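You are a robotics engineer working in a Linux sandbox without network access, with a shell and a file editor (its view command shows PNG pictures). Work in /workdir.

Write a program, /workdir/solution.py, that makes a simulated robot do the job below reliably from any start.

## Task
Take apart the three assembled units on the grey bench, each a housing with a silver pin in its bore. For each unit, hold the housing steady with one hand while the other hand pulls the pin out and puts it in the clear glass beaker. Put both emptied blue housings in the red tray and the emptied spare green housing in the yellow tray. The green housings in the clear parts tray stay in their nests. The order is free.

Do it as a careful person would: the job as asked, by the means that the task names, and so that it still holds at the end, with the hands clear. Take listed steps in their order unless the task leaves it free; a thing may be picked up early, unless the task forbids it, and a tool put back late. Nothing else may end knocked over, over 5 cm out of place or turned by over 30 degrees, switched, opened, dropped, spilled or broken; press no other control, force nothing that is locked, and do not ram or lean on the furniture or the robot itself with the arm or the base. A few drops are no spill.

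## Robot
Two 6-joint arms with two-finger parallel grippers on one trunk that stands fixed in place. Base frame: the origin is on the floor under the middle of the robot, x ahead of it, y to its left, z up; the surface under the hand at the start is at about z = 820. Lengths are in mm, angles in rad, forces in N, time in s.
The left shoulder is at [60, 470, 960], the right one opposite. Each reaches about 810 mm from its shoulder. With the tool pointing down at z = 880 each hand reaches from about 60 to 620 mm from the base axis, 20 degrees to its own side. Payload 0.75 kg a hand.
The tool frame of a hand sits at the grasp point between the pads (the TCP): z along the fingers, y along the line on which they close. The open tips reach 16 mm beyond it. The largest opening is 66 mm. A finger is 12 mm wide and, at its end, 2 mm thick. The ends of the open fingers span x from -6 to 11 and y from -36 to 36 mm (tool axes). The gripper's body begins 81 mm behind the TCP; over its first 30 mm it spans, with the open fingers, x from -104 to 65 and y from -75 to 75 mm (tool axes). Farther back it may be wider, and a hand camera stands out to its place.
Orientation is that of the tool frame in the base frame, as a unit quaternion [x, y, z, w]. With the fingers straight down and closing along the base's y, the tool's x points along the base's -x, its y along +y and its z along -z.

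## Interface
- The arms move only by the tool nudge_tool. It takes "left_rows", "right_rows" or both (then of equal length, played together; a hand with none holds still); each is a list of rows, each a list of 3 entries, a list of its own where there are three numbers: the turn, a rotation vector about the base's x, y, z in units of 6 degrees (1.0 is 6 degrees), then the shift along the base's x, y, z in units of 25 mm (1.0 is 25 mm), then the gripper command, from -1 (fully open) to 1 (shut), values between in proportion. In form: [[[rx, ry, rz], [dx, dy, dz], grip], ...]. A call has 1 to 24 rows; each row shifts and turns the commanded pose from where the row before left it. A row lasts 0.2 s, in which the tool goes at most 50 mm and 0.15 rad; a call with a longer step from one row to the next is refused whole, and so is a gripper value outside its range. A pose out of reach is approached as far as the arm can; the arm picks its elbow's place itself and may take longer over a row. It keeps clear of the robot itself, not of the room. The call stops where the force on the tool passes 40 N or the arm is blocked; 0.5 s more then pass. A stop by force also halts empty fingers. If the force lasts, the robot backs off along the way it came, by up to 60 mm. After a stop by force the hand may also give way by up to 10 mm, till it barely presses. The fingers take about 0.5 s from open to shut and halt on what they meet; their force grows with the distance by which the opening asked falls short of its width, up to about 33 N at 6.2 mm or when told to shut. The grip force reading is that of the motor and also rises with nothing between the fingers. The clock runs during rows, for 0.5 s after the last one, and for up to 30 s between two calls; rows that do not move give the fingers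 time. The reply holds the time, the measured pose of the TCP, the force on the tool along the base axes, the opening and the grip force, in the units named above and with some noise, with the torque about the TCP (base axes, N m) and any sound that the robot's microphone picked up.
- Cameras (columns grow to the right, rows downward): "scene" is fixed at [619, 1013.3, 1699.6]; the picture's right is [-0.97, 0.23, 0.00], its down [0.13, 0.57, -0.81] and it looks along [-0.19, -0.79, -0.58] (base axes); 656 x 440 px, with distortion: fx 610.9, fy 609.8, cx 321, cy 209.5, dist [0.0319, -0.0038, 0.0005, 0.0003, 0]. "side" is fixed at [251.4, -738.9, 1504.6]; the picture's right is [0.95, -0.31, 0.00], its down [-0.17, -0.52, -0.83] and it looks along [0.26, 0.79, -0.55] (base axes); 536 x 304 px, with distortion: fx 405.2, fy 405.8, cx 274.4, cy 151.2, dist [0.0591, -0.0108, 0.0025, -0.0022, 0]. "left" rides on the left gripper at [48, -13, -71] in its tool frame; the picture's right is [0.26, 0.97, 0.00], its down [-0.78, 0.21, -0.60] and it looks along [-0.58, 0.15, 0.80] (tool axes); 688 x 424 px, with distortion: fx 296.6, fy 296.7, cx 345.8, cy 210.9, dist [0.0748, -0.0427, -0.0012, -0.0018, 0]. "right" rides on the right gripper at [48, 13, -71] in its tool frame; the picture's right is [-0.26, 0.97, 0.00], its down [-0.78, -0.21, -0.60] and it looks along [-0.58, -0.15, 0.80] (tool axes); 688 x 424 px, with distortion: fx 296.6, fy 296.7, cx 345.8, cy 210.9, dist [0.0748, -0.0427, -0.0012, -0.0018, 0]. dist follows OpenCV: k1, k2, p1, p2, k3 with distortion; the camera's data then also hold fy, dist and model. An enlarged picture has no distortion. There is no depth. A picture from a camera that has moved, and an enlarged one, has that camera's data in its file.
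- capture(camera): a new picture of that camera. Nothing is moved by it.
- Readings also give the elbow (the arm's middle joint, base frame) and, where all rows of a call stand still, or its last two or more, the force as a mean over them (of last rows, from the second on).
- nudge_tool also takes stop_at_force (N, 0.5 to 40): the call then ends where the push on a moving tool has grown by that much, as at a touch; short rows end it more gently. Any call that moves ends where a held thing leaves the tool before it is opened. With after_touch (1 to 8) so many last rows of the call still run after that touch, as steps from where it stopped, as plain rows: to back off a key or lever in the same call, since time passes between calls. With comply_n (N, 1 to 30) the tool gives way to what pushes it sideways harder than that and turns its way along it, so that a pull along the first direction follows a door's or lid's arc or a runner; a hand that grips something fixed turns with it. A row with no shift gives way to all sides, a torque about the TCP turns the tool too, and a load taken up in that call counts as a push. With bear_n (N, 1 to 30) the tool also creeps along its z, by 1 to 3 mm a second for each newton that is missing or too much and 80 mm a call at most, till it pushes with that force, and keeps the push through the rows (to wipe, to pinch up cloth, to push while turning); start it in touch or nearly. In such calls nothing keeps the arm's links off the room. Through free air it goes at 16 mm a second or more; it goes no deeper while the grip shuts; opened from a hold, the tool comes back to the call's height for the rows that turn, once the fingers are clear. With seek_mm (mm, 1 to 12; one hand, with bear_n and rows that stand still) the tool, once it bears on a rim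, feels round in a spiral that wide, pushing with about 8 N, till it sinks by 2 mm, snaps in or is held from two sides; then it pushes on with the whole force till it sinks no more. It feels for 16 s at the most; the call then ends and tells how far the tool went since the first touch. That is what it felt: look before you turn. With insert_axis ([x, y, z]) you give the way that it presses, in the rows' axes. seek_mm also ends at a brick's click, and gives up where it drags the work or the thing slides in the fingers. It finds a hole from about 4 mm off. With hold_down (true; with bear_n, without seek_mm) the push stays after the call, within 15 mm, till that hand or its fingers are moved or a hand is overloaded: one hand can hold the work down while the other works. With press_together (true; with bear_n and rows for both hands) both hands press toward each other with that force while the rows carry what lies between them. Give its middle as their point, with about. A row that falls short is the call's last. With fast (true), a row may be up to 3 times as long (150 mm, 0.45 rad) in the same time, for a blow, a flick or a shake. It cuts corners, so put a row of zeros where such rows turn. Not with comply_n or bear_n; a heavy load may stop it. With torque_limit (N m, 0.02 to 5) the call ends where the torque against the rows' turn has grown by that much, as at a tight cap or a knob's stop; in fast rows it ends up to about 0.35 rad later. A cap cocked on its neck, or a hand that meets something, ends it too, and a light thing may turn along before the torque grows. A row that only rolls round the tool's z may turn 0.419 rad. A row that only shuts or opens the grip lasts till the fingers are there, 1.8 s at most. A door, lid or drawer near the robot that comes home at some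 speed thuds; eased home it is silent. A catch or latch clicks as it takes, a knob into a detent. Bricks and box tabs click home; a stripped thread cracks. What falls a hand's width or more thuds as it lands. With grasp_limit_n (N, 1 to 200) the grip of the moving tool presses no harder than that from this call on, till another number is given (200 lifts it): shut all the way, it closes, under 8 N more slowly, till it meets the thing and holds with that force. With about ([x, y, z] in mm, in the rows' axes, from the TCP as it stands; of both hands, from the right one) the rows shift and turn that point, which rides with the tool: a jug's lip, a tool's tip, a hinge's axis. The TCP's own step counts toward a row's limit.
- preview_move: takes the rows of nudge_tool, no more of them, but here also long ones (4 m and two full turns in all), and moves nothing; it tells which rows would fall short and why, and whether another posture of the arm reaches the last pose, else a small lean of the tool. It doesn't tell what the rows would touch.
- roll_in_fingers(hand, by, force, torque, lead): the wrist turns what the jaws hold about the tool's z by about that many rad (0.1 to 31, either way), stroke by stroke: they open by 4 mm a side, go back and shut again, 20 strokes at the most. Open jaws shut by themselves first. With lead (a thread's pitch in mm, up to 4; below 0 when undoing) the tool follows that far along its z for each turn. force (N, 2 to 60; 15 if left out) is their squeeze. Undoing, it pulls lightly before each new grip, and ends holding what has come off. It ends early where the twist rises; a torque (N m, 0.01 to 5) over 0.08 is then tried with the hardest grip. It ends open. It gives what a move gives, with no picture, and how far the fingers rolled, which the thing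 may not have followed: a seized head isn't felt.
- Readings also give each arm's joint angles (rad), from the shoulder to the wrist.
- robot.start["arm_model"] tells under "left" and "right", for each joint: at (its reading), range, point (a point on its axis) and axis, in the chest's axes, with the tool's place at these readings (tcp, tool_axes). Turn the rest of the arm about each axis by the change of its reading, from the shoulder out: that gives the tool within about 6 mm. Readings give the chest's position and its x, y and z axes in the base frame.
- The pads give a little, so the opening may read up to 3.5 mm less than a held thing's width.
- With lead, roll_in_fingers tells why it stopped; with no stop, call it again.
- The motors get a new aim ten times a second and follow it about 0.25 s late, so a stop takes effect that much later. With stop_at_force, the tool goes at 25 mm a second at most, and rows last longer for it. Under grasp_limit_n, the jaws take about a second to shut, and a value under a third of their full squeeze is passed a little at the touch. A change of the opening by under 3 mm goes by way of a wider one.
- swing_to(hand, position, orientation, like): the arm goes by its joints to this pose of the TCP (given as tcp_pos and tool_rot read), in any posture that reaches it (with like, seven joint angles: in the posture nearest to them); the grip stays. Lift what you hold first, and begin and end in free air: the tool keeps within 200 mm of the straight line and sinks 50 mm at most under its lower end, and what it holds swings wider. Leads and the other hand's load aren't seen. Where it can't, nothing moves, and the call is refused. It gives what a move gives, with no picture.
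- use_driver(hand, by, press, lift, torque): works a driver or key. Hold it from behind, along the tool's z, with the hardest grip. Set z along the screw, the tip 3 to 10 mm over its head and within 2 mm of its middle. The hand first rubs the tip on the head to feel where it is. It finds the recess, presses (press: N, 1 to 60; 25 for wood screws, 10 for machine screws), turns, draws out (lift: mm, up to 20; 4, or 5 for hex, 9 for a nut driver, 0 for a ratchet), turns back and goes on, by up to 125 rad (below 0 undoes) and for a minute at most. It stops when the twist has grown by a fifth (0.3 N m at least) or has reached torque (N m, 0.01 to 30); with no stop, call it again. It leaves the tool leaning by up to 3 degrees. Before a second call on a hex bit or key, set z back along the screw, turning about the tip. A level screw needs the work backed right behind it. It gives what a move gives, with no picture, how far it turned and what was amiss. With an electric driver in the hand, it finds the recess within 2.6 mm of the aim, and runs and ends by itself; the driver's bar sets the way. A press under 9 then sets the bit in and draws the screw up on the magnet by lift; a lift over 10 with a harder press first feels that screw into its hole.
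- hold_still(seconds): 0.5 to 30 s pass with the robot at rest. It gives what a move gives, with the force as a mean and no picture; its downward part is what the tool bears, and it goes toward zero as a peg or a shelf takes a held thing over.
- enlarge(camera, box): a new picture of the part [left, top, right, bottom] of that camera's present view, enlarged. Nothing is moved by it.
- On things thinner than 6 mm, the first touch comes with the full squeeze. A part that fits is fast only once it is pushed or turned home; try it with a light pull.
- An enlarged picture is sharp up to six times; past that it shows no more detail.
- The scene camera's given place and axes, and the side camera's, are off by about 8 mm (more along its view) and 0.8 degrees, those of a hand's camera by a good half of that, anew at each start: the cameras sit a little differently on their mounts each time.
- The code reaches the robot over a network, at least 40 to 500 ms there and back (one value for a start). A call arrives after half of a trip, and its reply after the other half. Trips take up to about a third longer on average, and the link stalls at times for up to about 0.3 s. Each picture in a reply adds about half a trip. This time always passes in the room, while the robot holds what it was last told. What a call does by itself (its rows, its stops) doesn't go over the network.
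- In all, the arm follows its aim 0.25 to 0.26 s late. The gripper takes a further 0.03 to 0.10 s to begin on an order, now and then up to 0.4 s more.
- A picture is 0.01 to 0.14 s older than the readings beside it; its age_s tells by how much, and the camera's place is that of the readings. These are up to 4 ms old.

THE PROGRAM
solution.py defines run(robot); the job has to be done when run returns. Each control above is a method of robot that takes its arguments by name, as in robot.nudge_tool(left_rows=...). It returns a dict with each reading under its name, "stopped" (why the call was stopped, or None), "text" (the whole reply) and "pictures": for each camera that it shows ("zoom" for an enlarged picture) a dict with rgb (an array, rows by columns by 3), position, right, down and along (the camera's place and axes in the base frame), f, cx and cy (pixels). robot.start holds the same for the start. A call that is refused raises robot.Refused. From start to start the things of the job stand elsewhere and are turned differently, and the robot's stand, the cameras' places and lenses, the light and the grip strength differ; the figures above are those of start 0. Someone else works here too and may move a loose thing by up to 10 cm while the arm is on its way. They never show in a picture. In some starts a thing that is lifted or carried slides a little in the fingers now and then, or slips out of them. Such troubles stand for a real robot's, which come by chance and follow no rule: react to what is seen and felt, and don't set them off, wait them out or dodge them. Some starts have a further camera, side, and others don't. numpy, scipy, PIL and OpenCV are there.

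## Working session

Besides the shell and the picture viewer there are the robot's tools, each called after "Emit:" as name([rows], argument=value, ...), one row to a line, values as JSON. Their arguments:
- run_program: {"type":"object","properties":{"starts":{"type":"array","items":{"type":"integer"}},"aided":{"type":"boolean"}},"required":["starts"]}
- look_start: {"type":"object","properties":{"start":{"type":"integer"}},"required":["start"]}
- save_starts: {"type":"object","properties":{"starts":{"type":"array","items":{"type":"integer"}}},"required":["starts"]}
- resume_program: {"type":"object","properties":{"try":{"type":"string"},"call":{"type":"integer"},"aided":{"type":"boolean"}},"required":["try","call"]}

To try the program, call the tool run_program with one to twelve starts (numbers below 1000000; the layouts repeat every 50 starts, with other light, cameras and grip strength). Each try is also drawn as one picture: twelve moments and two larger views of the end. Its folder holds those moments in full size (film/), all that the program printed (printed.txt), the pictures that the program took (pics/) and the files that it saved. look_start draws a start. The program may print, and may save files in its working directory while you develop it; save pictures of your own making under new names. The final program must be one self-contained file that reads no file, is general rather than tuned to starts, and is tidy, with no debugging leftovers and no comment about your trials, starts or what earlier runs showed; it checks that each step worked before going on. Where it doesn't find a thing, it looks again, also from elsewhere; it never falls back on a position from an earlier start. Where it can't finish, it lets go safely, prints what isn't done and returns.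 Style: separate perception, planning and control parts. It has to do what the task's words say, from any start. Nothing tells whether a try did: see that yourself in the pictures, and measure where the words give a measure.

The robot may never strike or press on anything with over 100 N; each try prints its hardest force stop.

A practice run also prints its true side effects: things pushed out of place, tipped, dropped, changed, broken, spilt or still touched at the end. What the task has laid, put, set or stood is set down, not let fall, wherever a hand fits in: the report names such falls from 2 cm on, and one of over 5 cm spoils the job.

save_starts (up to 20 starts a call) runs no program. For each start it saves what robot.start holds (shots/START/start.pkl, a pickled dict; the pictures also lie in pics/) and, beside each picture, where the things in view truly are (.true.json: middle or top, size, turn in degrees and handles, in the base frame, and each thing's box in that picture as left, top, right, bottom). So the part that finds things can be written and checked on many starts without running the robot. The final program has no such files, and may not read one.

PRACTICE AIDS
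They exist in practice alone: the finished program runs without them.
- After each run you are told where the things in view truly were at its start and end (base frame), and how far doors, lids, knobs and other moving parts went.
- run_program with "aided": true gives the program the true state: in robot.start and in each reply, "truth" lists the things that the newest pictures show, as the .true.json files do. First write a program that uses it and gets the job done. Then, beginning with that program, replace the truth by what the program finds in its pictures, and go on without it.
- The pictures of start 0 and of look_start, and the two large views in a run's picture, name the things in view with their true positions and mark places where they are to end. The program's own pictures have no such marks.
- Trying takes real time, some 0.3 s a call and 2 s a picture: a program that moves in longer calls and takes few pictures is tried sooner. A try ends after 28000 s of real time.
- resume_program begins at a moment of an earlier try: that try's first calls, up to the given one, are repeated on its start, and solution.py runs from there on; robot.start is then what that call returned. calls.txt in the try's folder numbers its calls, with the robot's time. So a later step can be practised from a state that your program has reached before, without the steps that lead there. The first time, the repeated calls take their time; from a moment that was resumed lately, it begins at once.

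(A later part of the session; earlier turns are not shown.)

```bash
cd /workdir; ls; ls src dev; wc -l src/*; cat dev/mk.sh; cat src/z_dev.py
```

```text
dev
lay.py
pics
runs
shots
solution.py
src
start0
dev:
cat.py
cu.pkl
det.py
drops.py
e1.py
e2.py
e3.py
e4.py
e5.py
e6.py
ed.py
err.py
err0.py
err2.py
err_1.pkl
f0.png
f1.png
fing.py
fr.py
gmodel.py
inn_017_start1.pkl
inn_017_start2.pkl
jo.py
kin.py
lead.pkl
lead.py
lead2.py
lead3.pkl
lead3.py
lead4.py
lead5.py
lead6.py
lib0.py
load.py
m.png
m1.png
m2.png
m3.png
mk.sh
mkcu.py
mos.py
moves.py
old_head.py
old_perc.py
ov.py
p0.txt
p1.txt
pinf.py
reobs.py
rep.py
s_blue0.png
s_blue1.png
s_green0.png
s_green1.png
shape.py
show.py
show2.py
src_020
src_022
srv0.py
srv1.py
t0.png
t1.png
t2.png
t3.png
t4.png
t5.png
t_blk.py
t_cu.py
t_depth.py
t_fetch.py
t_fol.py
t_inn.py
t_inn2.py
t_inn3.py
t_perc.py
t_pin.py
t_pin2.py
t_pin3.py
t_plan.py
t_plate.py
t_rim.py
t_rim2.py
t_slip.py
t_spout.py
t_stray.py
t_stray2.py
t_sur.py
t_top.py
tr.sh
tray.py
two.py
vis0.py
x_drop.py
xd.sh

src:
a_head.py
b_perc.py
c_glass.py
d_world.py
e_plan.py
f_drive.py
g_task.py
z_dev.py
   248 src/a_head.py
   295 src/b_perc.py
   231 src/c_glass.py
   415 src/d_world.py
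   577 src/e_plan.py
   190 src/f_drive.py
   370 src/g_task.py
   118 src/z_dev.py
  2444 total
#!/bin/bash
# mk.sh [final]
cd /workdir
if [ "$1" = final ]; then cat src/[a-y]_*.py > solution.py; else cat src/[a-z]_*.py > solution.py; fi
python -m py_compile solution.py && rm -rf __pycache__ && wc -l solution.py


# ---------------- development only ----------------
import pickle, time, traceback
np.set_printoptions(precision=1, suppress=True, linewidth=220)
KIND = {'bearing housing': 'blue', 'spare bearing housing': 'green', 'reject tray': 'red', 'hold tray': 'yellow', 'lab beaker': 'beaker'}
LOG = []
LINES = []
def say(*a):
    LINES.append(f'[{len(LOG)}] ' + ' '.join(str(x) for x in a))
    if VERBOSE: print(LINES[-1], flush=True)
VERBOSE = False
NOSIDE = True
class Tap:
    def __init__(s, robot):
        s.r = robot; s.start = dict(robot.start, pictures={k: p for k, p in robot.start['pictures'].items() if not (NOSIDE and k == 'side')}); s.Refused = robot.Refused
    def __getattr__(s, name):
        def call(**kw):
            try: r = getattr(s.r, name)(**kw)
            except s.Refused as e:
                LOG.append((name, kw, str(e))); say('REFUSED', e); raise
            e = dict(r); e['pictures'] = {k: dict(p, rgb=cv2.imencode('.png', np.asarray(p['rgb'], np.uint8))[1]) for k, p in r.get('pictures', {}).items()} if name in ('capture', 'enlarge') else {}
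            LOG.append((name, kw, e))
            if r.get('stopped'): say('STOP', r['stopped'])
            elif any(w in r.get('text', '') for w in ('sound', 'thud', 'click', 'heard')): say('SOUND', [l for l in r['text'].split('\n') if any(w in l for w in ('sound', 'thud', 'click', 'heard'))])
            return r
        return call
def truth_now():
    for name, kw, e in LOG[::-1]:
        if isinstance(e, dict) and e.get('truth'): return e['truth']
    return []
def vs_truth(thing):
    c = [t for t in truth_now() if KIND.get(t['name']) == thing.kind]
    if not c: return ''
    t = min(c, key=lambda t: length(np.array(t['centre'][:2]) - thing.pose.p[:2]))
    d = thing.pose.p[:2] - t['centre'][:2] - (thing.kind == 'beaker') * 2 * along(t['yaw'])[:2]
    return f"d{d} y{wrap(thing.pose.yaw - t['yaw'], 180):.0f}" if thing.kind != 'beaker' else f'd{d}'
def wrapm(cls, name, after=None, before=None):
    f = getattr(cls, name)
    def g(*a, **k):
        if before: before(*a, **k)
        r = f(*a, **k)
        if after: after(r, *a, **k)
        return r
    setattr(cls, name, g)
def camname(view): return getattr(view.camera, 'name', 'fixed')
SNAP = {}
def snap(w, v, *a):
    SNAP[v.index] = dict(things=[(t.kind, t.base.p, t.base.R, t.errors.copy(), t.with_pin, t.carried, w.estimator.slots[t]) for t in w.things], row=w.row, pins=[[(p.colour, p.lie.copy(), p.located) for p in L] for L in (w.dropped, w.strays)],
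        loads={n: (a.load.colour, a.load.grip.p, a.load.grip.R, w.things.index(a.load.housing) if a.load.housing else None) for n, a in w.arms.items() if a.load},
        arms={n: (a.errors.copy(), a.mount.p, a.mount.R, a.posture.copy(), a.opening) for n, a in w.arms.items()},
        cams={n: c.errors.copy() for n, c in w.cameras.items()}, cov=w.estimator.covariance.astype(np.float64).copy())
wrapm(View, '__init__', after=lambda r, v, *a, **k: setattr(v, 'index', len(LOG)))
wrapm(World, 'observe', before=snap, after=lambda r, w, v: say('  see', camname(v), f'#{v.index}', ' | '.join(f'{t.kind}{"" if t.measured_in is v else "?"} {t.pose.p} {vs_truth(t)}' for t in w.things if t.seen_in is v)))
wrapm(World, 'find_beaker', after=lambda r, w, v: say('  beaker', [(t.pose.p, vs_truth(t)) for t in w.all_of('beaker')]))
wrapm(World, 'put', before=lambda w, t, p, s: say('  put', t.kind, t.pose.p, '->', p.p, round(p.yaw)))
_fit_mount = fit_mount
def fit_mount(views, nominal):
    m, share = _fit_mount(views, nominal); say('  mount', nominal.change_to(m), round(share, 2)); return m, share
def _setback(s, msg):
    Exception.__init__(s, msg); say('SETBACK', msg)
Setback.__init__ = _setback
for _n in [n for n, f in vars(Job).items() if callable(f) and not n.startswith('_') and n not in ('travel', 'park', 'reach_for', 'confirm', 'arrive', 'watch', 'check_load', 'shut_on', 'next_step', 'let_go', 'look_round', 'clear_hands', 'plan_drop', 'look_into_beaker', 'close_ups', 'open_steps', 'release', 'lift', 'undone', 'work', 'search_round')]:
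    wrapm(Job, _n, before=lambda j, *a, _n=_n, **k: say(_n.upper(), *[getattr(x, 'name', None) or getattr(x, 'kind', None) or getattr(getattr(x, 'arm', None), 'name', '') for x in a], f'cpu {time.process_time():.0f}'))
wrapm(Driver, 'set_opening', after=lambda r, d, arm, o, **k: say('  opening', arm.name, o, '->', r))
GO = [0]
wrapm(Driver, 'go', before=lambda *a, **k: GO.__setitem__(0, len(LOG)), after=lambda r, d, arm, pose, within=None, *a, **k: within and within < 4 and say('  go', arm.name, f'x{len(LOG) - GO[0]} {r:.1f}', arm.pose.place(TIPS) - pose.place(TIPS)))
def true_pins():
    T = truth_now(); B = [t for t in T if t['name'] == 'lab beaker']
    return [((np.subtract(t['centre'], B[0]['centre'][:2] + [820]) - 2 * along(B[0]['yaw'])).round().astype(int).tolist(), t['tilt']) for t in T if 'pin' in t['name']] if B else None
wrapm(World, 'follow_dropped', after=lambda r, w, v: w.dropped and say('  pins', [(p.colour[0], p.lie[:3].round().astype(int).tolist(), int(np.degrees(np.arccos(min(1, abs(p.lie[5])))))) for p in w.dropped], len(v), [round(e, 2) for e in EV[-5:]], EV.clear() or '', 'true', [p for p in true_pins() or [] if length(p[0][:2]) < 40]))
wrapm(Driver, 'touch_down', before=lambda d, arm, depth: say('  touch from', arm.pose.place(TIPS)), after=lambda r, d, arm, depth: say('  touch to', arm.pose.place(TIPS), 'F', LOG[-2][2][arm.name + '_wrist_force'], LOG[-1][2][arm.name + '_wrist_force']))
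EV = []
_best_lie = best_lie
def best_lie(*a):
    r = _best_lie(*a); EV.append(float(r[1])); return r
_bore = bore_evidence
def bore_evidence(*a):
    r = _bore(*a); say('  bore', round(r, 2)); return r
wrapm(World, 'fit_stray', after=lambda r, w, pin, views, middle, *a: say('  stray', middle, round(r[0], 2), r[1][:3], (r[1][3:] * 10), [(t['centre'], t['tilt'], t['yaw']) for t in truth_now() if 'pin' in t['name']] if r[0] > .4 else ''))
wrapm(Driver, 'lower', after=lambda r, d, arm, pose: say('  lower', round(r, 1), 'foot', round((arm.pose @ arm.load.grip).p[2] - BENCH)))
def last_pins():
    out = {}
    for name, kw, e in LOG[::-1]:
        T = isinstance(e, dict) and e.get('truth') or []; B = [t for t in T if t['name'] == 'lab beaker']
        for kind, count in (('aluminium pin', 2), ('short aluminium pin', 1)):
            P = [t for t in T if t['name'] == kind]
            if B and len(P) == count and kind not in out: out[kind] = [f"r{length(np.subtract(t['centre'], B[0]['centre'])[:2]):.0f} z{t['centre'][2] - 820:.0f} t{t['tilt']}" for t in P]
    return sum(out.values(), [])
SAB = dict(pin=0, housing=0)
_send = Driver.send
RNG = np.random.default_rng(int(time.time() * 1000) % 100000)
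def send(d, arm, aims, restarts=2):
    load = arm.load
    kind = load and ('housing' if load.housing else 'pin')
    if load and SAB[kind] > 0:
        if not hasattr(load, 'fuse'): load.fuse = RNG.integers(0, 7 if kind == 'pin' else 5) if load.colour + kind != getattr(d, 'last_sab', '') else -1; d.last_sab = ''
        load.fuse -= 1
        if load.fuse == -1 and len(aims) > 0:
            SAB[kind] -= 1; d.last_sab = load.colour + kind
            cut = int(RNG.integers(len(aims) // 2, len(aims))) + 1
            _send(d, arm, aims[:cut]); say('SABOTAGE', kind, (arm.pose @ load.grip).p)
            d.robot.nudge_tool(**{arm.name + '_rows': [[[0, 0, 0], [0, 0, 0], 1 - 2 * (load.width + 6) / 66]]})
            aims = [d.aim[arm]] * 3
    return _send(d, arm, aims, restarts)
Driver.send = send
TILES = False
wrapm(Job, 'finish', after=lambda r, j: TILES and [j.close_ups(m, SEARCH_REACH + 30) for m in SEARCH_PLACES])
_run = run
def run(robot):
    try: _run(Tap(robot))
    except Exception: say('CRASH', traceback.format_exc()); print('CRASH')
    finally:
        if not VERBOSE:
            print('PINS', last_pins())
            print([l[:80] for l in LINES if 'SETBACK' in l or 'SOUND' in l or ('STOP' in l and 'left the tool' not in l) or 'SABO' in l])
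            start = Tap(robot).start
            pickle.dump((start, LOG, SNAP), open('log.pkl', 'wb')); open('trace.txt', 'w').write('\n'.join(LINES) + '\n')
```

```bash
cd /workdir; cat src/a_head.py src/b_perc.py
```

```text
"""Take apart three pin-and-housing units with two arms.

One hand holds a housing by its flange while the other draws the pin and stands it in the
beaker; the emptied housing then goes to the tray for its colour. Lengths are in mm and angles
in degrees. The world frame is the robot's base frame with the bench top at z = BENCH.
"""
import collections
import contextlib
import functools
import itertools
from dataclasses import dataclass

import cv2
import numpy as np
from scipy import ndimage
from scipy.spatial import ConvexHull, cKDTree
from scipy.spatial.transform import Rotation

# ======================================================================================
# Dimensions and geometry
# ======================================================================================

BENCH = 820.0
UP = np.array([0.0, 0.0, 1.0])
WORK_AREA = ((220.0, 810.0), (-400.0, 400.0))
TWO_HANDED_REACH = 640.0  # no unit stands farther ahead than this

FLANGE_LENGTH, FLANGE_WIDTH, FLANGE_HEIGHT = 58.0, 48.0, 4.7
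BOSS_RADIUS = {"blue": 18.1, "green": 20.0}
BOSS_HEIGHT = {"blue": 23.0, "green": 20.0}
BORE_RADIUS = 13.8
PIN_RADIUS = 12.5
PIN_LENGTH = {"blue": 57.0, "green": 48.0}
TRAY_WIDTH, TRAY_LENGTH, TRAY_HEIGHT, TRAY_FLOOR, TRAY_TAPER = 125.0, 190.0, 35.0, 3.0, 5.5
TRAY_FOR = {"blue": "red", "green": "yellow"}
HOW_MANY = {"red": 1, "yellow": 1, "blue": 2, "green": 1}
BEAKER_RIM, BEAKER_BORE, BEAKER_SPOUT = 34.6, 31.5, 40.0  # radii
BEAKER_HEIGHT, BEAKER_FLOOR = 94.0, 3.5
AT_WALL = 18.5  # how far from the beaker's axis a pin stands when it touches the wall

SIDES = {"left": 1, "right": -1}
UPPER_ARM, FOREARM, WRIST_TO_TOOL = 305.9, 300.0, 200.0
FULL_OPENING = 66.0
TIPS = np.array([3.7, 0.0, 16.4])  # midway between the fingers' ends, in the tool frame
PADS = np.array([3.7, 0.0, 11.0])  # where round things are gripped


class Setback(Exception):
    """A step did not work, or cannot be done as things stand."""


def turn(vector):
    """The rotation matrix of a rotation vector."""
    return cv2.Rodrigues(np.radians(np.asarray(vector, float)))[0]


def turn_between(start, end):
    """The rotation vector, in world axes, that takes one orientation to another."""
    return Rotation.from_matrix(end @ start.T).as_rotvec(degrees=True)


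def wrap(angle, period=360.0):
    return (angle + period / 2) % period - period / 2


def bearing(vector):
    return float(np.degrees(np.arctan2(vector[1], vector[0])))


def along(heading):
    return np.array([np.cos(np.radians(heading)), np.sin(np.radians(heading)), 0.0])


def length(vector):
    return float(np.linalg.norm(vector))


def unit_vectors(vectors):
    return vectors / np.maximum(np.linalg.norm(vectors, axis=-1, keepdims=True), 1e-9)


@dataclass(frozen=True, eq=False)
class Pose:
    """A rigid placement: origin p, axes in the columns of R."""
    p: np.ndarray
    R: np.ndarray

    def place(self, points):
        return np.asarray(points) @ self.R.T + self.p

    def local(self, points):
        return (np.asarray(points) - self.p) @ self.R

    def __matmul__(self, other):
        return Pose(self.place(other.p), self.R @ other.R)

    def inverse(self):
        return Pose(-self.p @ self.R, self.R.T)

    def shifted(self, by):
        return Pose(self.p + by, self.R)

    def turned(self, by, pivot):
        rotation = turn(by)
        return Pose(pivot + rotation @ (self.p - pivot), rotation @ self.R)

    def varied(self, change):
        """Turned about its origin by change[:3] and shifted by change[3:]."""
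        return Pose(self.p + change[3:], turn(change[:3]) @ self.R)

    def change_to(self, other):
        return np.r_[turn_between(self.R, other.R), other.p - self.p]

    @property
    def yaw(self):
        return bearing(self.R[:, 0])


def standing(x, y, yaw=0.0, z=BENCH):
    return Pose(np.array([x, y, z], float), turn([0, 0, yaw]))


def circle(radius, z=0.0, count=28):
    angles = np.arange(count) * 2 * np.pi / count
    return np.c_[radius * np.cos(angles), radius * np.sin(angles), np.full(count, z)]


def cylinder(radius, low, high):
    return np.vstack([circle(radius * 1.003, low), circle(radius * 1.003, high)])


def rounded_rectangle(size_x, size_y, radius, z):
    corners = []
    for quarter, (sx, sy) in enumerate(((1, 1), (-1, 1), (-1, -1), (1, -1))):
        angles = np.linspace(0, np.pi / 2, 5) + quarter * np.pi / 2
        corners.append(np.c_[sx * (size_x / 2 - radius) + radius * np.cos(angles),
                             sy * (size_y / 2 - radius) + radius * np.sin(angles), np.full(5, z)])
    return np.vstack(corners)


def rectangle_gap(points, size_x, size_y, radius):
    over = np.abs(points[..., :2]) - [size_x / 2 - radius, size_y / 2 - radius]
    return np.hypot(*np.maximum(over, 0).T) + np.minimum(over.max(-1), 0) - radius


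def box(xs, ys, zs):
    return np.array(list(itertools.product(xs, ys, zs)), float)


def solid_parts(colour):
    """The convex parts of the housing or tray of this colour, in its own frame."""
    if colour in TRAY_FOR:
        flange = [rounded_rectangle(FLANGE_LENGTH, FLANGE_WIDTH, 8, z) for z in (0, FLANGE_HEIGHT)]
        return [np.vstack(flange), cylinder(BOSS_RADIUS[colour], FLANGE_HEIGHT, BOSS_HEIGHT[colour])]
    foot = rounded_rectangle(TRAY_WIDTH - 2 * TRAY_TAPER, TRAY_LENGTH - 2 * TRAY_TAPER, 14, 0)
    rim = [rounded_rectangle(TRAY_WIDTH, TRAY_LENGTH, 12, z) for z in (TRAY_HEIGHT - 1, TRAY_HEIGHT)]
    return [np.vstack([np.linspace(ring, np.roll(ring, 1, 0), 4)[:3].reshape(-1, 3) for ring in [foot] + rim])]


SOLIDS = {colour: solid_parts(colour) for colour in HOW_MANY}
PIN_SOLID = {colour: cylinder(PIN_RADIUS, 0, PIN_LENGTH[colour]) for colour in TRAY_FOR}


def finger_parts(sign):
    """The convex parts of a shut finger in the tool frame: its blade and its root."""
    end, middle = (TIPS[2], (-1.3, 8.7), (0, 1.7)), (-30, (-18, 19), (4, 24))
    root, foot = (-48, (-26, 30), (6, 26)), (-72, (-17, 23), (6, 26))
    return [np.vstack([box(xs, sign * np.array(ys), [z]) for z, xs, ys in sections])
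            for sections in ((end, middle), (middle, root, foot))]


def body_parts(side):
    """The convex parts of a hand behind its fingers, with its cameras, in the tool frame."""
    camera = ((-36, -113), (-36, -132), (-68, -135), (-106, -121), (-106, -114), (-96, -93), (-55, -110))
    return [box((-17, 23), (-75, 75), (-70, -96)),
            np.vstack([box((-22, 26), (-75, 75), (-93, -98)), box((-30, 36), (-30, 30), (-93, -98))]),
            box((-38, 16), (-20, 20), (-82, -135)),
            box((-22, 22), (-28, 28), (-130, -215)),
            box((20, 65), np.array([-11, 11]) - 15 * side, (-67, -89)),
            np.vstack([box([x], (-22, 22), [z]) for x, z in camera])]


class Linkage:
    """An arm's kinematics. A posture is (waist, shoulder, elbow, forearm roll, pitch, tool roll),
    all zero with the arm straight up."""

    def __init__(self, shoulder):
        self.shoulder = np.asarray(shoulder, float)

    def forearm(self, posture):
        """The frame at the elbow whose z runs to the wrist."""
        waist = turn([0, 0, posture[0]])
        elbow = self.shoulder + waist @ turn([0, posture[1], 0])[:, 2] * UPPER_ARM
        return Pose(elbow, waist @ turn([0, posture[1] + posture[2], 0]))

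    def tool(self, posture):
        forearm = self.forearm(posture)
        axes = forearm.R @ turn([0, 0, posture[3]]) @ turn([0, posture[4], 0]) @ turn([0, 0, posture[5]])
        return Pose(forearm.place(FOREARM * UP) + axes[:, 2] * WRIST_TO_TOOL, axes)

    def posture(self, tool):
        """The posture with the elbow up and a positive pitch; a straight arm if out of reach."""
        wrist = tool.p - tool.R[:, 2] * WRIST_TO_TOOL - self.shoulder
        cosine = (wrist @ wrist - UPPER_ARM ** 2 - FOREARM ** 2) / (2 * UPPER_ARM * FOREARM)
        elbow = np.arccos(np.clip(cosine, -1, 1))
        shoulder = (np.arctan2(np.hypot(*wrist[:2]), wrist[2])
                    - np.arctan2(FOREARM * np.sin(elbow), UPPER_ARM + FOREARM * np.cos(elbow)))
        arm = [bearing(wrist), np.degrees(shoulder), np.degrees(elbow)]
        rest = self.forearm(arm).R.T @ tool.R
        pitch = np.degrees(np.arccos(np.clip(rest[2, 2], -1, 1)))
        return np.array(arm + [bearing(rest[:, 2]), pitch, bearing(rest[2] * [-1, 1, 1])])

    def levers(self, posture):
        """The lever (m) by which the arm's weight, in units of the hand's, turns each joint."""
        forearm, tool = self.forearm(posture), self.tool(posture)
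        elbow, wrist, hand = (point - self.shoulder for point in
                              (forearm.p, forearm.place(FOREARM * UP), tool.place(-100 * UP)))
        axes = [forearm.R[:, 1], forearm.R[:, 1], forearm.R[:, 2], forearm.R @ along(posture[3] + 90)]
        spans = [hand + 0.1 * wrist + 0.35 * elbow, hand + 0.1 * wrist - 1.1 * elbow, hand - wrist, hand - wrist]
        return np.r_[0, (axes * np.cross(UP, spans)).sum(1) / 1000, 0]


def slopes(function, x):
    """A function's value and Jacobian."""
    value = function(x)
    return value, np.array([function(x + 1e-3 * step) - value for step in np.eye(len(x))]).T / 1e-3


def robust_weights(misfit, scale):
    """Neighbouring points of an outline are not independent, so they count as 30 at most."""
    return min(1, 30 / len(misfit)) / max(1, scale / 4) ** 2 / (1 + (misfit / scale) ** 2)


def solve(residuals, spread, scales, start=None, rounds=5):
    """Robust least squares with a zero-mean Gaussian prior; residuals are in units of their noise."""
    prior = 1 / np.asarray(spread, float) ** 2
    x = np.zeros(len(prior)) if start is None else np.array(start, float)
    for scale in scales:
        for _ in range(rounds):
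            misfit, jacobian = slopes(residuals, x)
            weighted = jacobian.T * robust_weights(misfit, scale)
            step = np.linalg.solve(np.diag(prior) + weighted @ jacobian, -prior * x - weighted @ misfit)
            x += step
            if np.abs(step).max() < 0.02 * scale:
                break
    return x


# ======================================================================================
# Perception: pictures
# ======================================================================================

NEAREST = 12.0  # what is closer to a camera's plane than this is out of its field
GRAIN = {"housing": 0.17, "tray": 0.5, "beaker": 0.35}  # how closely outlines keep to their models


class View:
    """A white-balanced picture, its lens, and the camera model that tells where it was taken."""

    def __init__(self, picture, camera):
        self.camera = camera
        self.posture = None  # of the arm that carries the camera
        self.image = white_balanced(picture["rgb"])
        self.size = np.array(self.image.shape[1::-1])
        self.f = picture["f"]
        self.lens = np.array([[self.f, 0, picture["cx"]],
                              [0, picture.get("fy", self.f), picture["cy"]], [0, 0, 1.0]])
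        self.distortion = np.array(picture.get("dist", np.zeros(5)), float)
        axes = np.array([picture["right"], picture["down"], picture["along"]], float).T
        self.stated = Pose(np.array(picture["position"], float), Rotation.from_matrix(axes).as_matrix())
        self.brightness = self.image.max(2)
        black = (self.brightness < 88) & (self.brightness - self.image.min(2) < 8 + 0.15 * self.brightness)
        self.hidden = ndimage.binary_opening(black, np.ones((7, 7)))  # the robot is nearly black
        self.shadows = ndimage.binary_fill_holes(~self.hidden) & self.hidden  # it never appears as an island
        self.hide(self.hidden & ~self.shadows)

    def hide(self, mask):
        self.hidden, self.shadows = self.hidden | mask, self.shadows & ~mask
        self.nearly_hidden = ndimage.binary_dilation(self.hidden, iterations=4)

    def covered_by(self, parts):
        """The mask of convex parts that are given in the camera's frame."""
        mask = np.zeros(self.hidden.shape, np.uint8)
        for part in parts:
            edges = np.linspace(part[:, None], part[None], 7).reshape(-1, 3) if len(part) < 30 else part
            outline = silhouette(edges) * np.diag(self.lens)[:2] + self.lens[:2, 2]
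            cv2.fillConvexPoly(mask, np.round(outline).astype(np.int32), 1)
        return mask > 0

    @property
    def pose(self):
        return self.camera.viewpoint(self, self.camera.errors)

    def pixels(self, points, pose=None):
        """Where world points appear; those behind the camera or far outside its field at -1e4."""
        local = (pose or self.pose).local(points)
        flat = local[..., :2] / np.maximum(local[..., 2:], 1e-3)
        x, y = flat[..., 0], flat[..., 1]
        square = x * x + y * y
        k1, k2, p1, p2, k3 = self.distortion
        radial = 1 + square * (k1 + square * (k2 + square * k3))
        bent = np.stack([x * radial + 2 * p1 * x * y + p2 * (square + 2 * x * x),
                         y * radial + p1 * (square + 2 * y * y) + 2 * p2 * x * y], -1)
        return np.where(square[..., None] < 2.2, bent * np.diag(self.lens)[:2] + self.lens[:2, 2], -1e4)

    def flatten(self, pixels):
        """Pixels as undistorted coordinates on the plane one unit before the camera."""
        pixels = np.asarray(pixels, float).reshape(-1, 1, 2)
        return cv2.undistortPoints(pixels, self.lens, self.distortion).reshape(-1, 2)

    def on_level(self, pixel, z):
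        """Where the ray of a pixel meets the level z."""
        pose = self.pose
        ray = pose.R @ np.r_[self.flatten(pixel)[0], 1.0]
        return pose.p + ray * (z - pose.p[2]) / min(ray[2], -1e-3)

    def scale_at(self, point):
        """Pixels per mm at a world point."""
        return self.f / max(self.pose.local(point)[2], 1.0)

    def shows(self, pixels):
        """Which of these pixels lie in the picture and are not hidden by the robot or its load."""
        inside = ((pixels > 1) & (pixels < self.size - 2)).all(-1)
        return inside & (sample(self.nearly_hidden, pixels) < 0.5)


def white_balanced(rgb):
    """The picture scaled so that its grey parts, mostly the bench, are (150, 150, 150)."""
    image = np.asarray(rgb, np.float32)
    few = image[::4, ::4].reshape(-1, 3)
    high, low = few.max(1), few.min(1)
    grey = few[(high > 75) & (high < 240) & (high - low < 0.33 * high)]
    return image * (150 / np.median(grey, 0)) if len(grey) > 100 else image


def sample(picture, pixels):
    """Bilinear values of a one-channel picture; zero outside it."""
    return ndimage.map_coordinates(picture, [pixels[..., 1], pixels[..., 0]], np.float32, order=1)


def colour_score(image, colour):
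    """Positive on things of this colour; it passes zero at their edge."""
    red, green, blue = np.moveaxis(image, -1, 0)
    if colour == "blue":
        return blue - 1.3 * np.maximum(red, green) - 8
    if colour == "green":
        return np.minimum(green - 1.45 * red - 12, 3 * (green - blue) + 10)
    if colour == "red":
        return red - 1.5 * np.maximum(green, blue) - 8
    return np.minimum(red, 1.15 * green) - 1.6 * blue - 8


def edge_of(mask, score):
    """The sub-pixel points on the mask's border at which the score passes zero."""
    points = []
    for dy, dx in ((1, 0), (0, 1)):
        height, width = mask.shape[0] - dy, mask.shape[1] - dx
        first, second = score[:height, :width], score[dy:, dx:]
        y, x = np.nonzero((mask[:height, :width] != mask[dy:, dx:]) & (first * second < 0))
        share = first[y, x] / (first[y, x] - second[y, x])
        points.append(np.c_[x + dx * share, y + dy * share])
    return np.vstack(points)


def thinned(points, count):
    return points[np.linspace(0, len(points) - 1, min(count, len(points))).astype(int)]


def convex_outline(flat):
    return flat[cv2.convexHull((flat * 1000).astype(np.float32), returnPoints=False).ravel()]


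def silhouette(points):
    """The convex outline of points in a camera's frame, on the plane one unit before it."""
    points = points[points[:, 2] > min(NEAREST, np.median(points[:, 2]))]
    return convex_outline(points[:, :2] / np.maximum(points[:, 2:], 1.0))


def outside_by(outline, points):
    """The signed distance of points from a convex outline."""
    edges = np.roll(outline, -1, 0) - outline
    normals = edges[:, ::-1] * [1, -1] / np.maximum(np.hypot(*edges.T), 1e-12)[:, None]
    return (points @ normals.T - (normals * outline).sum(1)).max(1)


@dataclass(eq=False)
class Blob:
    middle: np.ndarray
    area: int
    edge: np.ndarray  # flattened, without the stretches that the robot or the border cuts


def find_blobs(view, colour):
    score = colour_score(view.image, colour)
    labels, _ = ndimage.label(ndimage.binary_closing(score > 0) | (score > 0))
    blobs = []
    for label, window in enumerate(ndimage.find_objects(labels), 1):
        window = tuple(slice(max(0, span.start - 2), span.stop + 2) for span in window)
        mask = labels[window] == label
        if mask.sum() < 60:
            continue
        corner = np.array([window[1].start, window[0].start])
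        framed = np.pad(mask, 1)
        framed[0] = corner[1] == 0  # a hole that the picture's top cuts is still a hole
        mask = ndimage.binary_fill_holes(framed)[1:-1, 1:-1]
        edge = edge_of(mask, score[window]) + corner
        edge = edge[view.shows(edge)]
        if len(edge) >= 24:
            blobs.append(Blob(np.argwhere(mask).mean(0)[::-1] + corner, int(mask.sum()), view.flatten(edge)))
    return blobs


class Sighting:
    """The pose at which the silhouette of some convex parts fits edge points of one view.

    Points that an occluder, a convex part given in the same frame, may explain are left out.
    """

    def __init__(self, view, parts, edge, pose, occluder=None, grain=GRAIN["housing"]):
        self.view, self.parts, self.occluder, self.pose = view, parts, occluder, pose
        self.camera = view.pose
        self.edge = self.used = thinned(edge, 160)
        self.distance = length(pose.p - self.camera.p)
        self.noise = max(0.4 / view.f, grain / self.distance)
        self.swell = 0.0  # blur makes a whole outline a little too wide or too narrow

    def misfit(self, pose, swell):
        relative = self.camera.inverse() @ pose
        gaps = [outside_by(silhouette(relative.place(part)), self.used) for part in self.parts]
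        return np.min(gaps, 0) / self.noise - swell

    def gaps(self):
        """How far each edge point lies outside the outline, in mm."""
        return self.misfit(self.pose, self.swell) * self.noise * self.distance

    def refine(self, spread, errors, rounds=5):
        """Fit within the spread of (turn, shift), allowing for each of these errors (mm) in turn.

        While the error is large, only the outermost points count: labels and shadows leave edges inside.
        """
        start, change = self.pose, np.zeros(7)
        outermost = outside_by(convex_outline(self.edge), self.edge) > -1.5 / self.distance
        for error in errors:
            usable = outermost | (error == 0)
            if self.occluder is not None:
                outline = silhouette(self.camera.local(self.pose.place(self.occluder)))
                usable &= outside_by(outline, self.edge) > 3 * self.noise
            self.used = self.edge[usable] if usable.sum() > 12 else self.edge
            scale = max(1.5, error / self.distance / self.noise)
            change = solve(lambda x: self.misfit(start.varied(x[1:]), x[0]), np.r_[1.0, spread],
                           [scale], change, rounds)
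            self.pose, self.swell = start.varied(change[1:]), change[0]
        return self

    @property
    def agreement(self):
        """The share of the edge that lies on the outline."""
        return float(np.mean(np.abs(self.misfit(self.pose, self.swell)) < 2.5))

    @property
    def spill(self):
        """The share of the edge that lies outside the outline, which no shadow or label explains."""
        return float(np.mean(self.misfit(self.pose, self.swell) > 4))

    @property
    def coverage(self):
        """The share of the whole outline that the edge confirms."""
        outline = silhouette(self.camera.local(self.pose.place(np.vstack(self.parts))))
        offsets = self.used[np.abs(self.misfit(self.pose, self.swell)) < 2.5] - outline.mean(0)
        offsets = offsets @ np.linalg.inv(np.linalg.cholesky(np.cov(outline.T) + 1e-12 * np.eye(2))).T
        sectors = np.bincount(np.floor(np.arctan2(*offsets.T) / np.pi * 8).astype(int) % 16, minlength=16)
        return float(np.mean(sectors >= 2))

    @property
    def convincing(self):
        return self.coverage > 0.5 and self.agreement > 0.5 and self.spill < 0.15

    def as_measurement(self):
        """(W, b) such that W @ change + b is the fit's whitened misfit for a change of the pose."""
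        misfit, jacobian = slopes(lambda x: self.misfit(self.pose.varied(x[1:]), x[0]),
                                  np.r_[self.swell, np.zeros(6)])
        rows = np.c_[jacobian, misfit] * np.sqrt(robust_weights(misfit, 1.5))[:, None]
        triangle = np.linalg.qr(np.vstack([rows, np.r_[1.0, np.zeros(6), self.swell]]), "r")
        return triangle[1:7, 1:7], triangle[1:7, 7]


def fit_blob(view, blob, colour, occluder, spread, level=BENCH):
    """The best fit of an upright housing or tray to a blob, whatever its place and yaw."""
    size = 20 if colour in TRAY_FOR else 60
    x, y, _ = view.on_level(blob.middle, level + size / 2.5)
    fits = [Sighting(view, SOLIDS[colour], blob.edge, standing(x, y, yaw, level), occluder)
            .refine([1e-3, 1e-3, 90, 150, 150, 1e-3], (size, size / 5), rounds=3) for yaw in (0, 45, 90, 135)]
    best = min(fits, key=lambda fit: np.log1p(np.abs(fit.misfit(fit.pose, fit.swell)) / 3).mean())
    return best.refine([spread[0], spread[1], 90, 150, 150, spread[5]], (size / 5, size / 15, 0))


# ---- The hand cameras' true place on the hands, from the fingers in their pictures ----

def finger_end(sign):
    """The last 35 mm of a fully open finger, in the tool frame."""
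    half = FULL_OPENING / 2
    return np.vstack([box((-1.3, 8.7), sign * (half + np.array([0, 1.65])), [TIPS[2]]),
                      box((-13.2, 16.1), sign * (half + np.array([3.1, 15.9])), [TIPS[2] - 35])])


def fit_mount(views, nominal):
    """The camera's pose in the tool frame, and how well it fits, from views with open fingers.

    The fingers stay put while the background changes, so the brightest of several views shows them
    on a light ground.
    """
    view = views[0]
    score = 95 - np.max([other.brightness for other in views], 0)
    labels, _ = ndimage.label(ndimage.binary_opening(score > 0, iterations=2))
    large = np.bincount(labels.ravel()) > 6000
    large[0] = False
    mask = ndimage.binary_dilation(large[labels], iterations=3) & (score > 0)
    edge = edge_of(ndimage.binary_fill_holes(mask), score)
    fingers, tips = [], []
    for sign in (-1, 1):
        end, root = view.pixels(finger_end(sign).reshape(2, 4, 3).mean(1), nominal)
        near = edge[np.linalg.norm(edge - end, axis=1) < 80]
        if len(near) < 40:
            return nominal, 0.0
        tip = near[np.argmax(near @ (end - root))]
        tips.append((finger_end(sign)[:4].mean(0), tip))
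        fingers.append((finger_end(sign),
                        view.flatten(thinned(edge[np.linalg.norm(edge - tip, axis=1) < 90], 150))))

    def tip_misfit(change):
        return np.concatenate([view.pixels(point, nominal.varied(change)) - tip for point, tip in tips]) / 4

    def misfit(change):
        camera = nominal.varied(change)
        return np.concatenate([outside_by(silhouette(camera.local(finger)), points)
                               for finger, points in fingers]) * view.f / 0.3

    spread = [0.3] * 3 + [3.5] * 3
    change = solve(tip_misfit, spread, (10,))
    change = solve(misfit, spread, (20, 6, 2), change, rounds=8)
    return nominal.varied(change), float(np.mean(np.abs(misfit(change)) < 2))
```

```bash
cd /workdir; cat src/c_glass.py
```

```text
# ---- The beaker: its rim shows as a thin dark ring ----

RIM = circle(BEAKER_RIM, BEAKER_HEIGHT, 72)


def ridge(inner, middle, outer):
    """How much darker a spot is than both of its neighbours, as a share of their brightness."""
    ground = np.minimum(inner, outer)
    return np.where(np.minimum(ground, middle) > 0, np.clip((ground - middle) / (ground + 15), -0.1, None), 0)


def ring_scores(view, xs, ys, z, radii, contrast):
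    """A contrast between rings of these radii, averaged round each place of a level 1 mm grid."""
    border = int(max(radii)) + 2
    wide = [np.arange(axis[0] - border, axis[-1] + border + 0.5) for axis in (xs, ys)]
    plane = np.stack(np.meshgrid(*wide, [z], indexing="ij"), -1)[:, :, 0]
    level = sample(view.brightness * ~view.hidden, view.pixels(plane))

    def ring_point(radius, heading):
        x, y = np.round(border + radius * along(heading)[:2]).astype(int)
        return level[x:x + len(xs), y:y + len(ys)]

    return np.mean([np.minimum(contrast(*(ring_point(radius, heading) for radius in radii)), 0.3)
                    for heading in range(0, 360, 9)], 0)


def best_rim_place(views, x_range, y_range):
    """The place that the views together take for the beaker's, and the strength of their vote."""
    xs, ys = np.arange(*x_range), np.arange(*y_range)
    slack = 1 if len(views) == 1 else 7
    scores = [ring_scores(view, xs, ys, BENCH + BEAKER_HEIGHT, BEAKER_RIM + np.array([-4, 0, 4]), ridge)
              for view in views]
    votes = sum(ndimage.maximum_filter(score, slack) for score in scores)
    row, column = np.unravel_index(np.argmax(ndimage.uniform_filter(votes, slack)), votes.shape)
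    return standing(xs[row], ys[column]), float(votes[row, column])


def sight_rim(view, pose, reach, spread):
    """Fit the rim to a dark ring within reach of where this pose puts it; None if there is too little."""
    camera, middle = view.pose, pose.place(BEAKER_HEIGHT * UP)
    scale, (ray, distance) = view.scale_at(middle), (middle - camera.p, length(middle - camera.p))
    on_rim = view.pixels(pose.place(RIM))
    if np.mean(view.shows(on_rim)) < 0.75 or -ray[2] < 0.3 * distance:
        return None
    grey = ndimage.gaussian_filter(view.brightness, max(0.3, 0.6 * scale)) * ~view.hidden
    tangent = np.roll(on_rim, -1, 0) - np.roll(on_rim, 1, 0)
    across = tangent[:, ::-1] * [1, -1] / np.maximum(np.linalg.norm(tangent, axis=1), 1e-6)[:, None]

    def darkness(pixels, normals):
        return ridge(*(sample(grey, pixels + side * (2.6 * scale + 1) * normals) for side in (-1, 0, 1)))

    steps = np.arange(-reach, reach + 0.1, 1.0)
    sideways = np.stack(np.meshgrid(steps, steps), -1).reshape(-1, 2) @ camera.R[:, :2].T
    depths = np.arange(-3, 4) * 0.025
    shifts = np.vstack([sideways + depth * ray for depth in depths if abs(depth) * distance <= reach])
    votes = np.minimum(darkness(view.pixels(pose.place(RIM[::2]) + shifts[:, None]), across[::2]), 0.3).mean(1)
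    pose = pose.shifted(shifts[np.argmax(votes)])

    lines = view.pixels(pose.place(RIM))[:, None] + np.linspace(-1, 1, 31)[:, None] * (2 * scale + 1) * across[:, None]
    dark = darkness(lines, across[:, None])
    rows, darkest = np.arange(len(RIM)), np.argmax(dark, 1)
    points = lines[rows, darkest]
    found = (dark[rows, darkest] > 0.14) & (darkest % 30 != 0) & view.shows(points)
    enough = 0.45 * view.shows(on_rim).sum()
    if found.sum() < enough:
        return None
    sighting = Sighting(view, [RIM], view.flatten(points[found]), pose, grain=GRAIN["beaker"]).refine(spread, (1.5, 0))
    return sighting if sighting.agreement * found.sum() >= 0.9 * enough else None


# ---- Pins: they mirror what is round them, so only their edges tell where they are ----
# A pin's lie is a row of six numbers: its middle, and the direction of its axis.

FAINT_PIN, CLEAR_PIN, SURE_PIN = 0.15, 0.42, 0.6  # the scores that show a pin where expected, elsewhere, beyond doubt


def pin_outlines(lies, size, eye):
    """Polylines for each lie as seen from a point: the near end, the flanks with the far end, and 3 gleams."""
    middles, axes = lies[:, None, :3], lies[:, None, 3:]
    rays = middles - eye
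    axes = axes * np.where((axes * rays).sum(2, keepdims=True) > 0, -1, 1)
    sideways = unit_vectors(np.cross(axes, rays))
    frames = np.concatenate([sideways, np.cross(sideways, axes), axes], 1)
    near = circle(PIN_RADIUS - 0.6, size / 2 - 0.8, 20)
    flank = box([PIN_RADIUS], [0], np.linspace(size / 2 - 2, 2 - size / 2, 8))
    far = circle(PIN_RADIUS - 0.3, 0.5 - size / 2, 16)[15:8:-1]
    gleams = [flank[1:-1] @ turn([0, 0, angle]) for angle in (55, 90, 125)]
    return [middles + line @ frames
            for line in [np.vstack([near, near[:1]]), np.vstack([flank, far, flank[::-1] * [-1, 1, 1]])] + gleams]


class EdgeMap:
    """The direction and clarity of a view's edges, for scoring lies that are given from an origin."""

    def __init__(self, view, origin):
        self.view, self.camera, self.scale = view, view.pose.shifted(-origin), view.scale_at(origin)
        sigma = max(0.7, 0.35 * self.scale)
        down, right = (sigma * ndimage.gaussian_filter(np.log(view.image + 25), (sigma, sigma, 0), order)
                       for order in ((1, 0, 0), (0, 1, 0)))
        square = np.mean((right + 1j * down) ** 2, 2)  # squared, opposite slopes count alike
        on_tray = np.any([colour_score(view.image, colour) > 0 for colour in TRAY_FOR.values()], 0)
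        self.field = np.pad(square / (np.abs(square) + 0.012 ** 2) * ~ndimage.binary_erosion(on_tray, iterations=2), 1)
        self.open = np.pad(~ndimage.binary_dilation(view.hidden & ~view.shadows, iterations=4), 1)
        self.blurred = {}

    def explain(self, points, border=2.5, filled=True):
        """Pass over the edges on the outline of something known and, if filled, within it."""
        mask = np.zeros(self.open.shape, np.uint8)
        outline = cv2.convexHull(np.round(self.view.pixels(points, self.camera) + 1).astype(np.int32))
        cv2.polylines(mask, [outline], True, 1, int(border * self.scale) + 1)
        if filled:
            cv2.fillConvexPoly(mask, outline, 1)
        self.open, self.blurred = self.open & (mask == 0), {}

    def scores(self, lies, size, tolerance=0.0):
        """The evidence within a tolerance of each outline; stretches that fall together count once."""
        if tolerance not in self.blurred:
            self.blurred[tolerance] = (1 + tolerance / 2) * ndimage.gaussian_filter(
                self.field * self.open, tolerance * self.scale)
        facing = np.abs((unit_vectors(lies[:, :3] - self.camera.p) * lies[:, 3:]).sum(1))
        sidelong = np.minimum(1, 4 * (1 - facing))
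        shares = [1.6 * np.minimum(1, 0.3 + 1.5 * facing), sidelong] + [0.7 * sidelong] * 3
        total = 0
        for line, share in zip(pin_outlines(lies, size, self.camera.p), shares):
            pixels = self.view.pixels(line, self.camera)
            steps = np.diff(pixels[..., 0] + 1j * pixels[..., 1])
            middles = np.clip((pixels[:, 1:] + pixels[:, :-1]) / 2 + 1.5, 0, self.view.size + 1).astype(int)
            at, spans = (middles[..., 1], middles[..., 0]), np.abs(steps) + 1e-9
            lengthwise = -(self.blurred[tolerance][at] * steps.conj() ** 2).real / spans
            total += share * (lengthwise - 0.2 * spans * self.open[at]).sum(1)
        return total / self.scale / 200


def best_lie(maps, size, guesses, merit, freedom=1.0):
    """Refine the most promising guesses by their edges and their merit on other grounds.

    Returns the best rating, the part of it that the edges give, and the lie that has it.
    """
    def rate(lies, tolerance):
        return np.concatenate([np.mean([edges.scores(part, size, tolerance) for edges in maps], 0) + merit(part)
                               for part in np.array_split(lies, len(lies) // 8000 + 1)])

    random, lies, sight = np.random.default_rng(0), guesses, unit_vectors(maps[0].camera.p)
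    for keep, tolerance, spreads in ((150, 1.5, (2.5, 1.5)), (30, 0.7, (1.5, 1.0, 0.7)),
                                     (6, 0.0, (1.5, 1.0, 0.6, 0.4, 0.3))):
        lies = lies[np.argsort(-rate(lies, tolerance))[:keep]]
        for spread in spreads:
            shape = (len(lies), 6000 // keep)
            noise = random.normal(0, spread, shape + (6,)) * random.random(shape + (1,)) * np.repeat([1, 0.03], 3)
            noise[..., :3] += random.normal(0, spread, shape + (1,)) * sight
            noise[:, 0] = 0
            trials = lies[:, None] + noise * freedom
            trials[..., 3:] = unit_vectors(trials[..., 3:])
            ratings = rate(trials.reshape(-1, 6), tolerance).reshape(shape)
            lies = trials[np.arange(len(lies)), ratings.argmax(1)]
    best = lies[[ratings.max(1).argmax()]]
    return ratings.max(), ratings.max() - merit(best)[0], best[0]


def lowest_levels(lies, size):
    return lies[:, 2] - size / 2 * np.abs(lies[:, 5]) - PIN_RADIUS * np.hypot(lies[:, 3], lies[:, 4])


def depths_in_wall(lies, size):
    """How deep each lie, given from the beaker's foot, is in its wall."""
    ends = lies[:, None, :3] + np.array([[1 - size / 2], [size / 2 - 1]]) * lies[:, None, 3:]
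    outward, axes = unit_vectors(ends * [1, 1, 0]), lies[:, None, 3:]
    edges = ends + PIN_RADIUS * unit_vectors(outward - axes * (outward * axes).sum(2, keepdims=True))
    above = np.maximum(0, edges[..., 2] - BEAKER_HEIGHT)
    return (np.hypot(edges[..., 0], edges[..., 1]) - 0.6 * above).max(1) - BEAKER_BORE


def depths_in_pin(lies, size, other):
    """Roughly how deep each lie is in another pin."""
    steps = np.linspace(-1, 1, 4)[:, None] * (size / 2 - PIN_RADIUS)
    own, half = lies[:, None, :3] + steps * lies[:, None, 3:] - other.lie[:3], other.size / 2 - PIN_RADIUS
    nearest = np.clip(own @ other.lie[3:], -half, half)[..., None] * other.lie[3:]
    return 2 * PIN_RADIUS - np.linalg.norm(own - nearest, axis=2).min(1)


def lies_on_grid(reach, step, level, axis):
    steps = np.arange(-reach, reach + 0.1, step)
    return np.pad(box(steps, steps, [level]), ((0, 0), (0, 3))) + np.r_[0, 0, 0, axis]


@functools.lru_cache(maxsize=None)
def lies_in_beaker(size, highest):
    """Lies of all kinds that the beaker has room for, with their lowest point below some level."""
    random = np.random.default_rng(0)
    lies = np.c_[random.uniform([-22, -22, 14], [22, 22, 95], (300000, 3)),
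                 unit_vectors(random.normal(size=(300000, 3)) * [1, 1, 1.5])]
    lowest = lowest_levels(lies, size)
    lies[:, 2] -= np.where(lowest < 12, lowest - BEAKER_FLOOR, 0)
    return np.vstack([lies_on_grid(21, 1.5, BEAKER_FLOOR + size / 2, UP),
                      lies[(depths_in_wall(lies, size) < 3) & (lowest < highest)][:50000]])


def fit_in_beaker(maps, candidates, settled, alone):
    """The best lie for one of some like pins beside those already settled; see best_lie."""
    size, former = candidates[0].size, np.array([pin.lie for pin in candidates])
    trust = np.array([0.15 if pin.located else 0.04 for pin in candidates])

    def merit(lies):
        height = lowest_levels(lies, size) - BEAKER_FLOOR
        depths = [-height, depths_in_wall(lies, size)] + [depths_in_pin(lies, size, pin) for pin in settled]
        standing_up = np.exp((np.abs(lies[:, 5]) - 1) / 0.002 - height ** 2 / 8)
        unmoved = np.exp((np.abs(lies[:, 3:] @ former[:, 3:].T) - 1) / 0.03
                         - np.square(lies[:, None, :3] - former[:, :3]).sum(2) / 50)
        return (0.05 * standing_up + (trust * unmoved).max(1) - (0.008 if alone else 0.001) * height
                - 0.03 * np.maximum(np.array(depths) - 1.5, 0).sum(0))

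    return best_lie(maps, size, np.vstack([former, lies_in_beaker(size, 12 if alone else 65)]), merit)


def bore_evidence(views, housing):
    """How clearly some views show a pin in a housing."""
    size = PIN_LENGTH[housing.kind]
    lies = lies_on_grid(3, 0.5, size / 2, UP)
    return np.mean([EdgeMap(view, housing.pose.p).scores(lies, size, 0.5).max() for view in views])


def fit_on_bench(maps, size, reach, floor):
    """The best lie for a pin that lies or stands within reach of the maps' origin, on a floor of given levels."""
    lying = np.vstack([lies_on_grid(reach, 3.0, PIN_RADIUS, along(heading)) for heading in range(0, 180, 12)])
    fits = []
    for guesses, freedom in ((lying, [1, 1, 0, 1, 1, 0]), (lies_on_grid(reach, 2.0, size / 2, UP), [1, 1, 0, 0, 0, 0])):
        guesses[:, 2] += floor(guesses[:, :3])
        fits.append(best_lie(maps, size, guesses, lambda lies: np.zeros(len(lies)), np.array(freedom)))
    return max(fits, key=lambda fit: fit[0])
```

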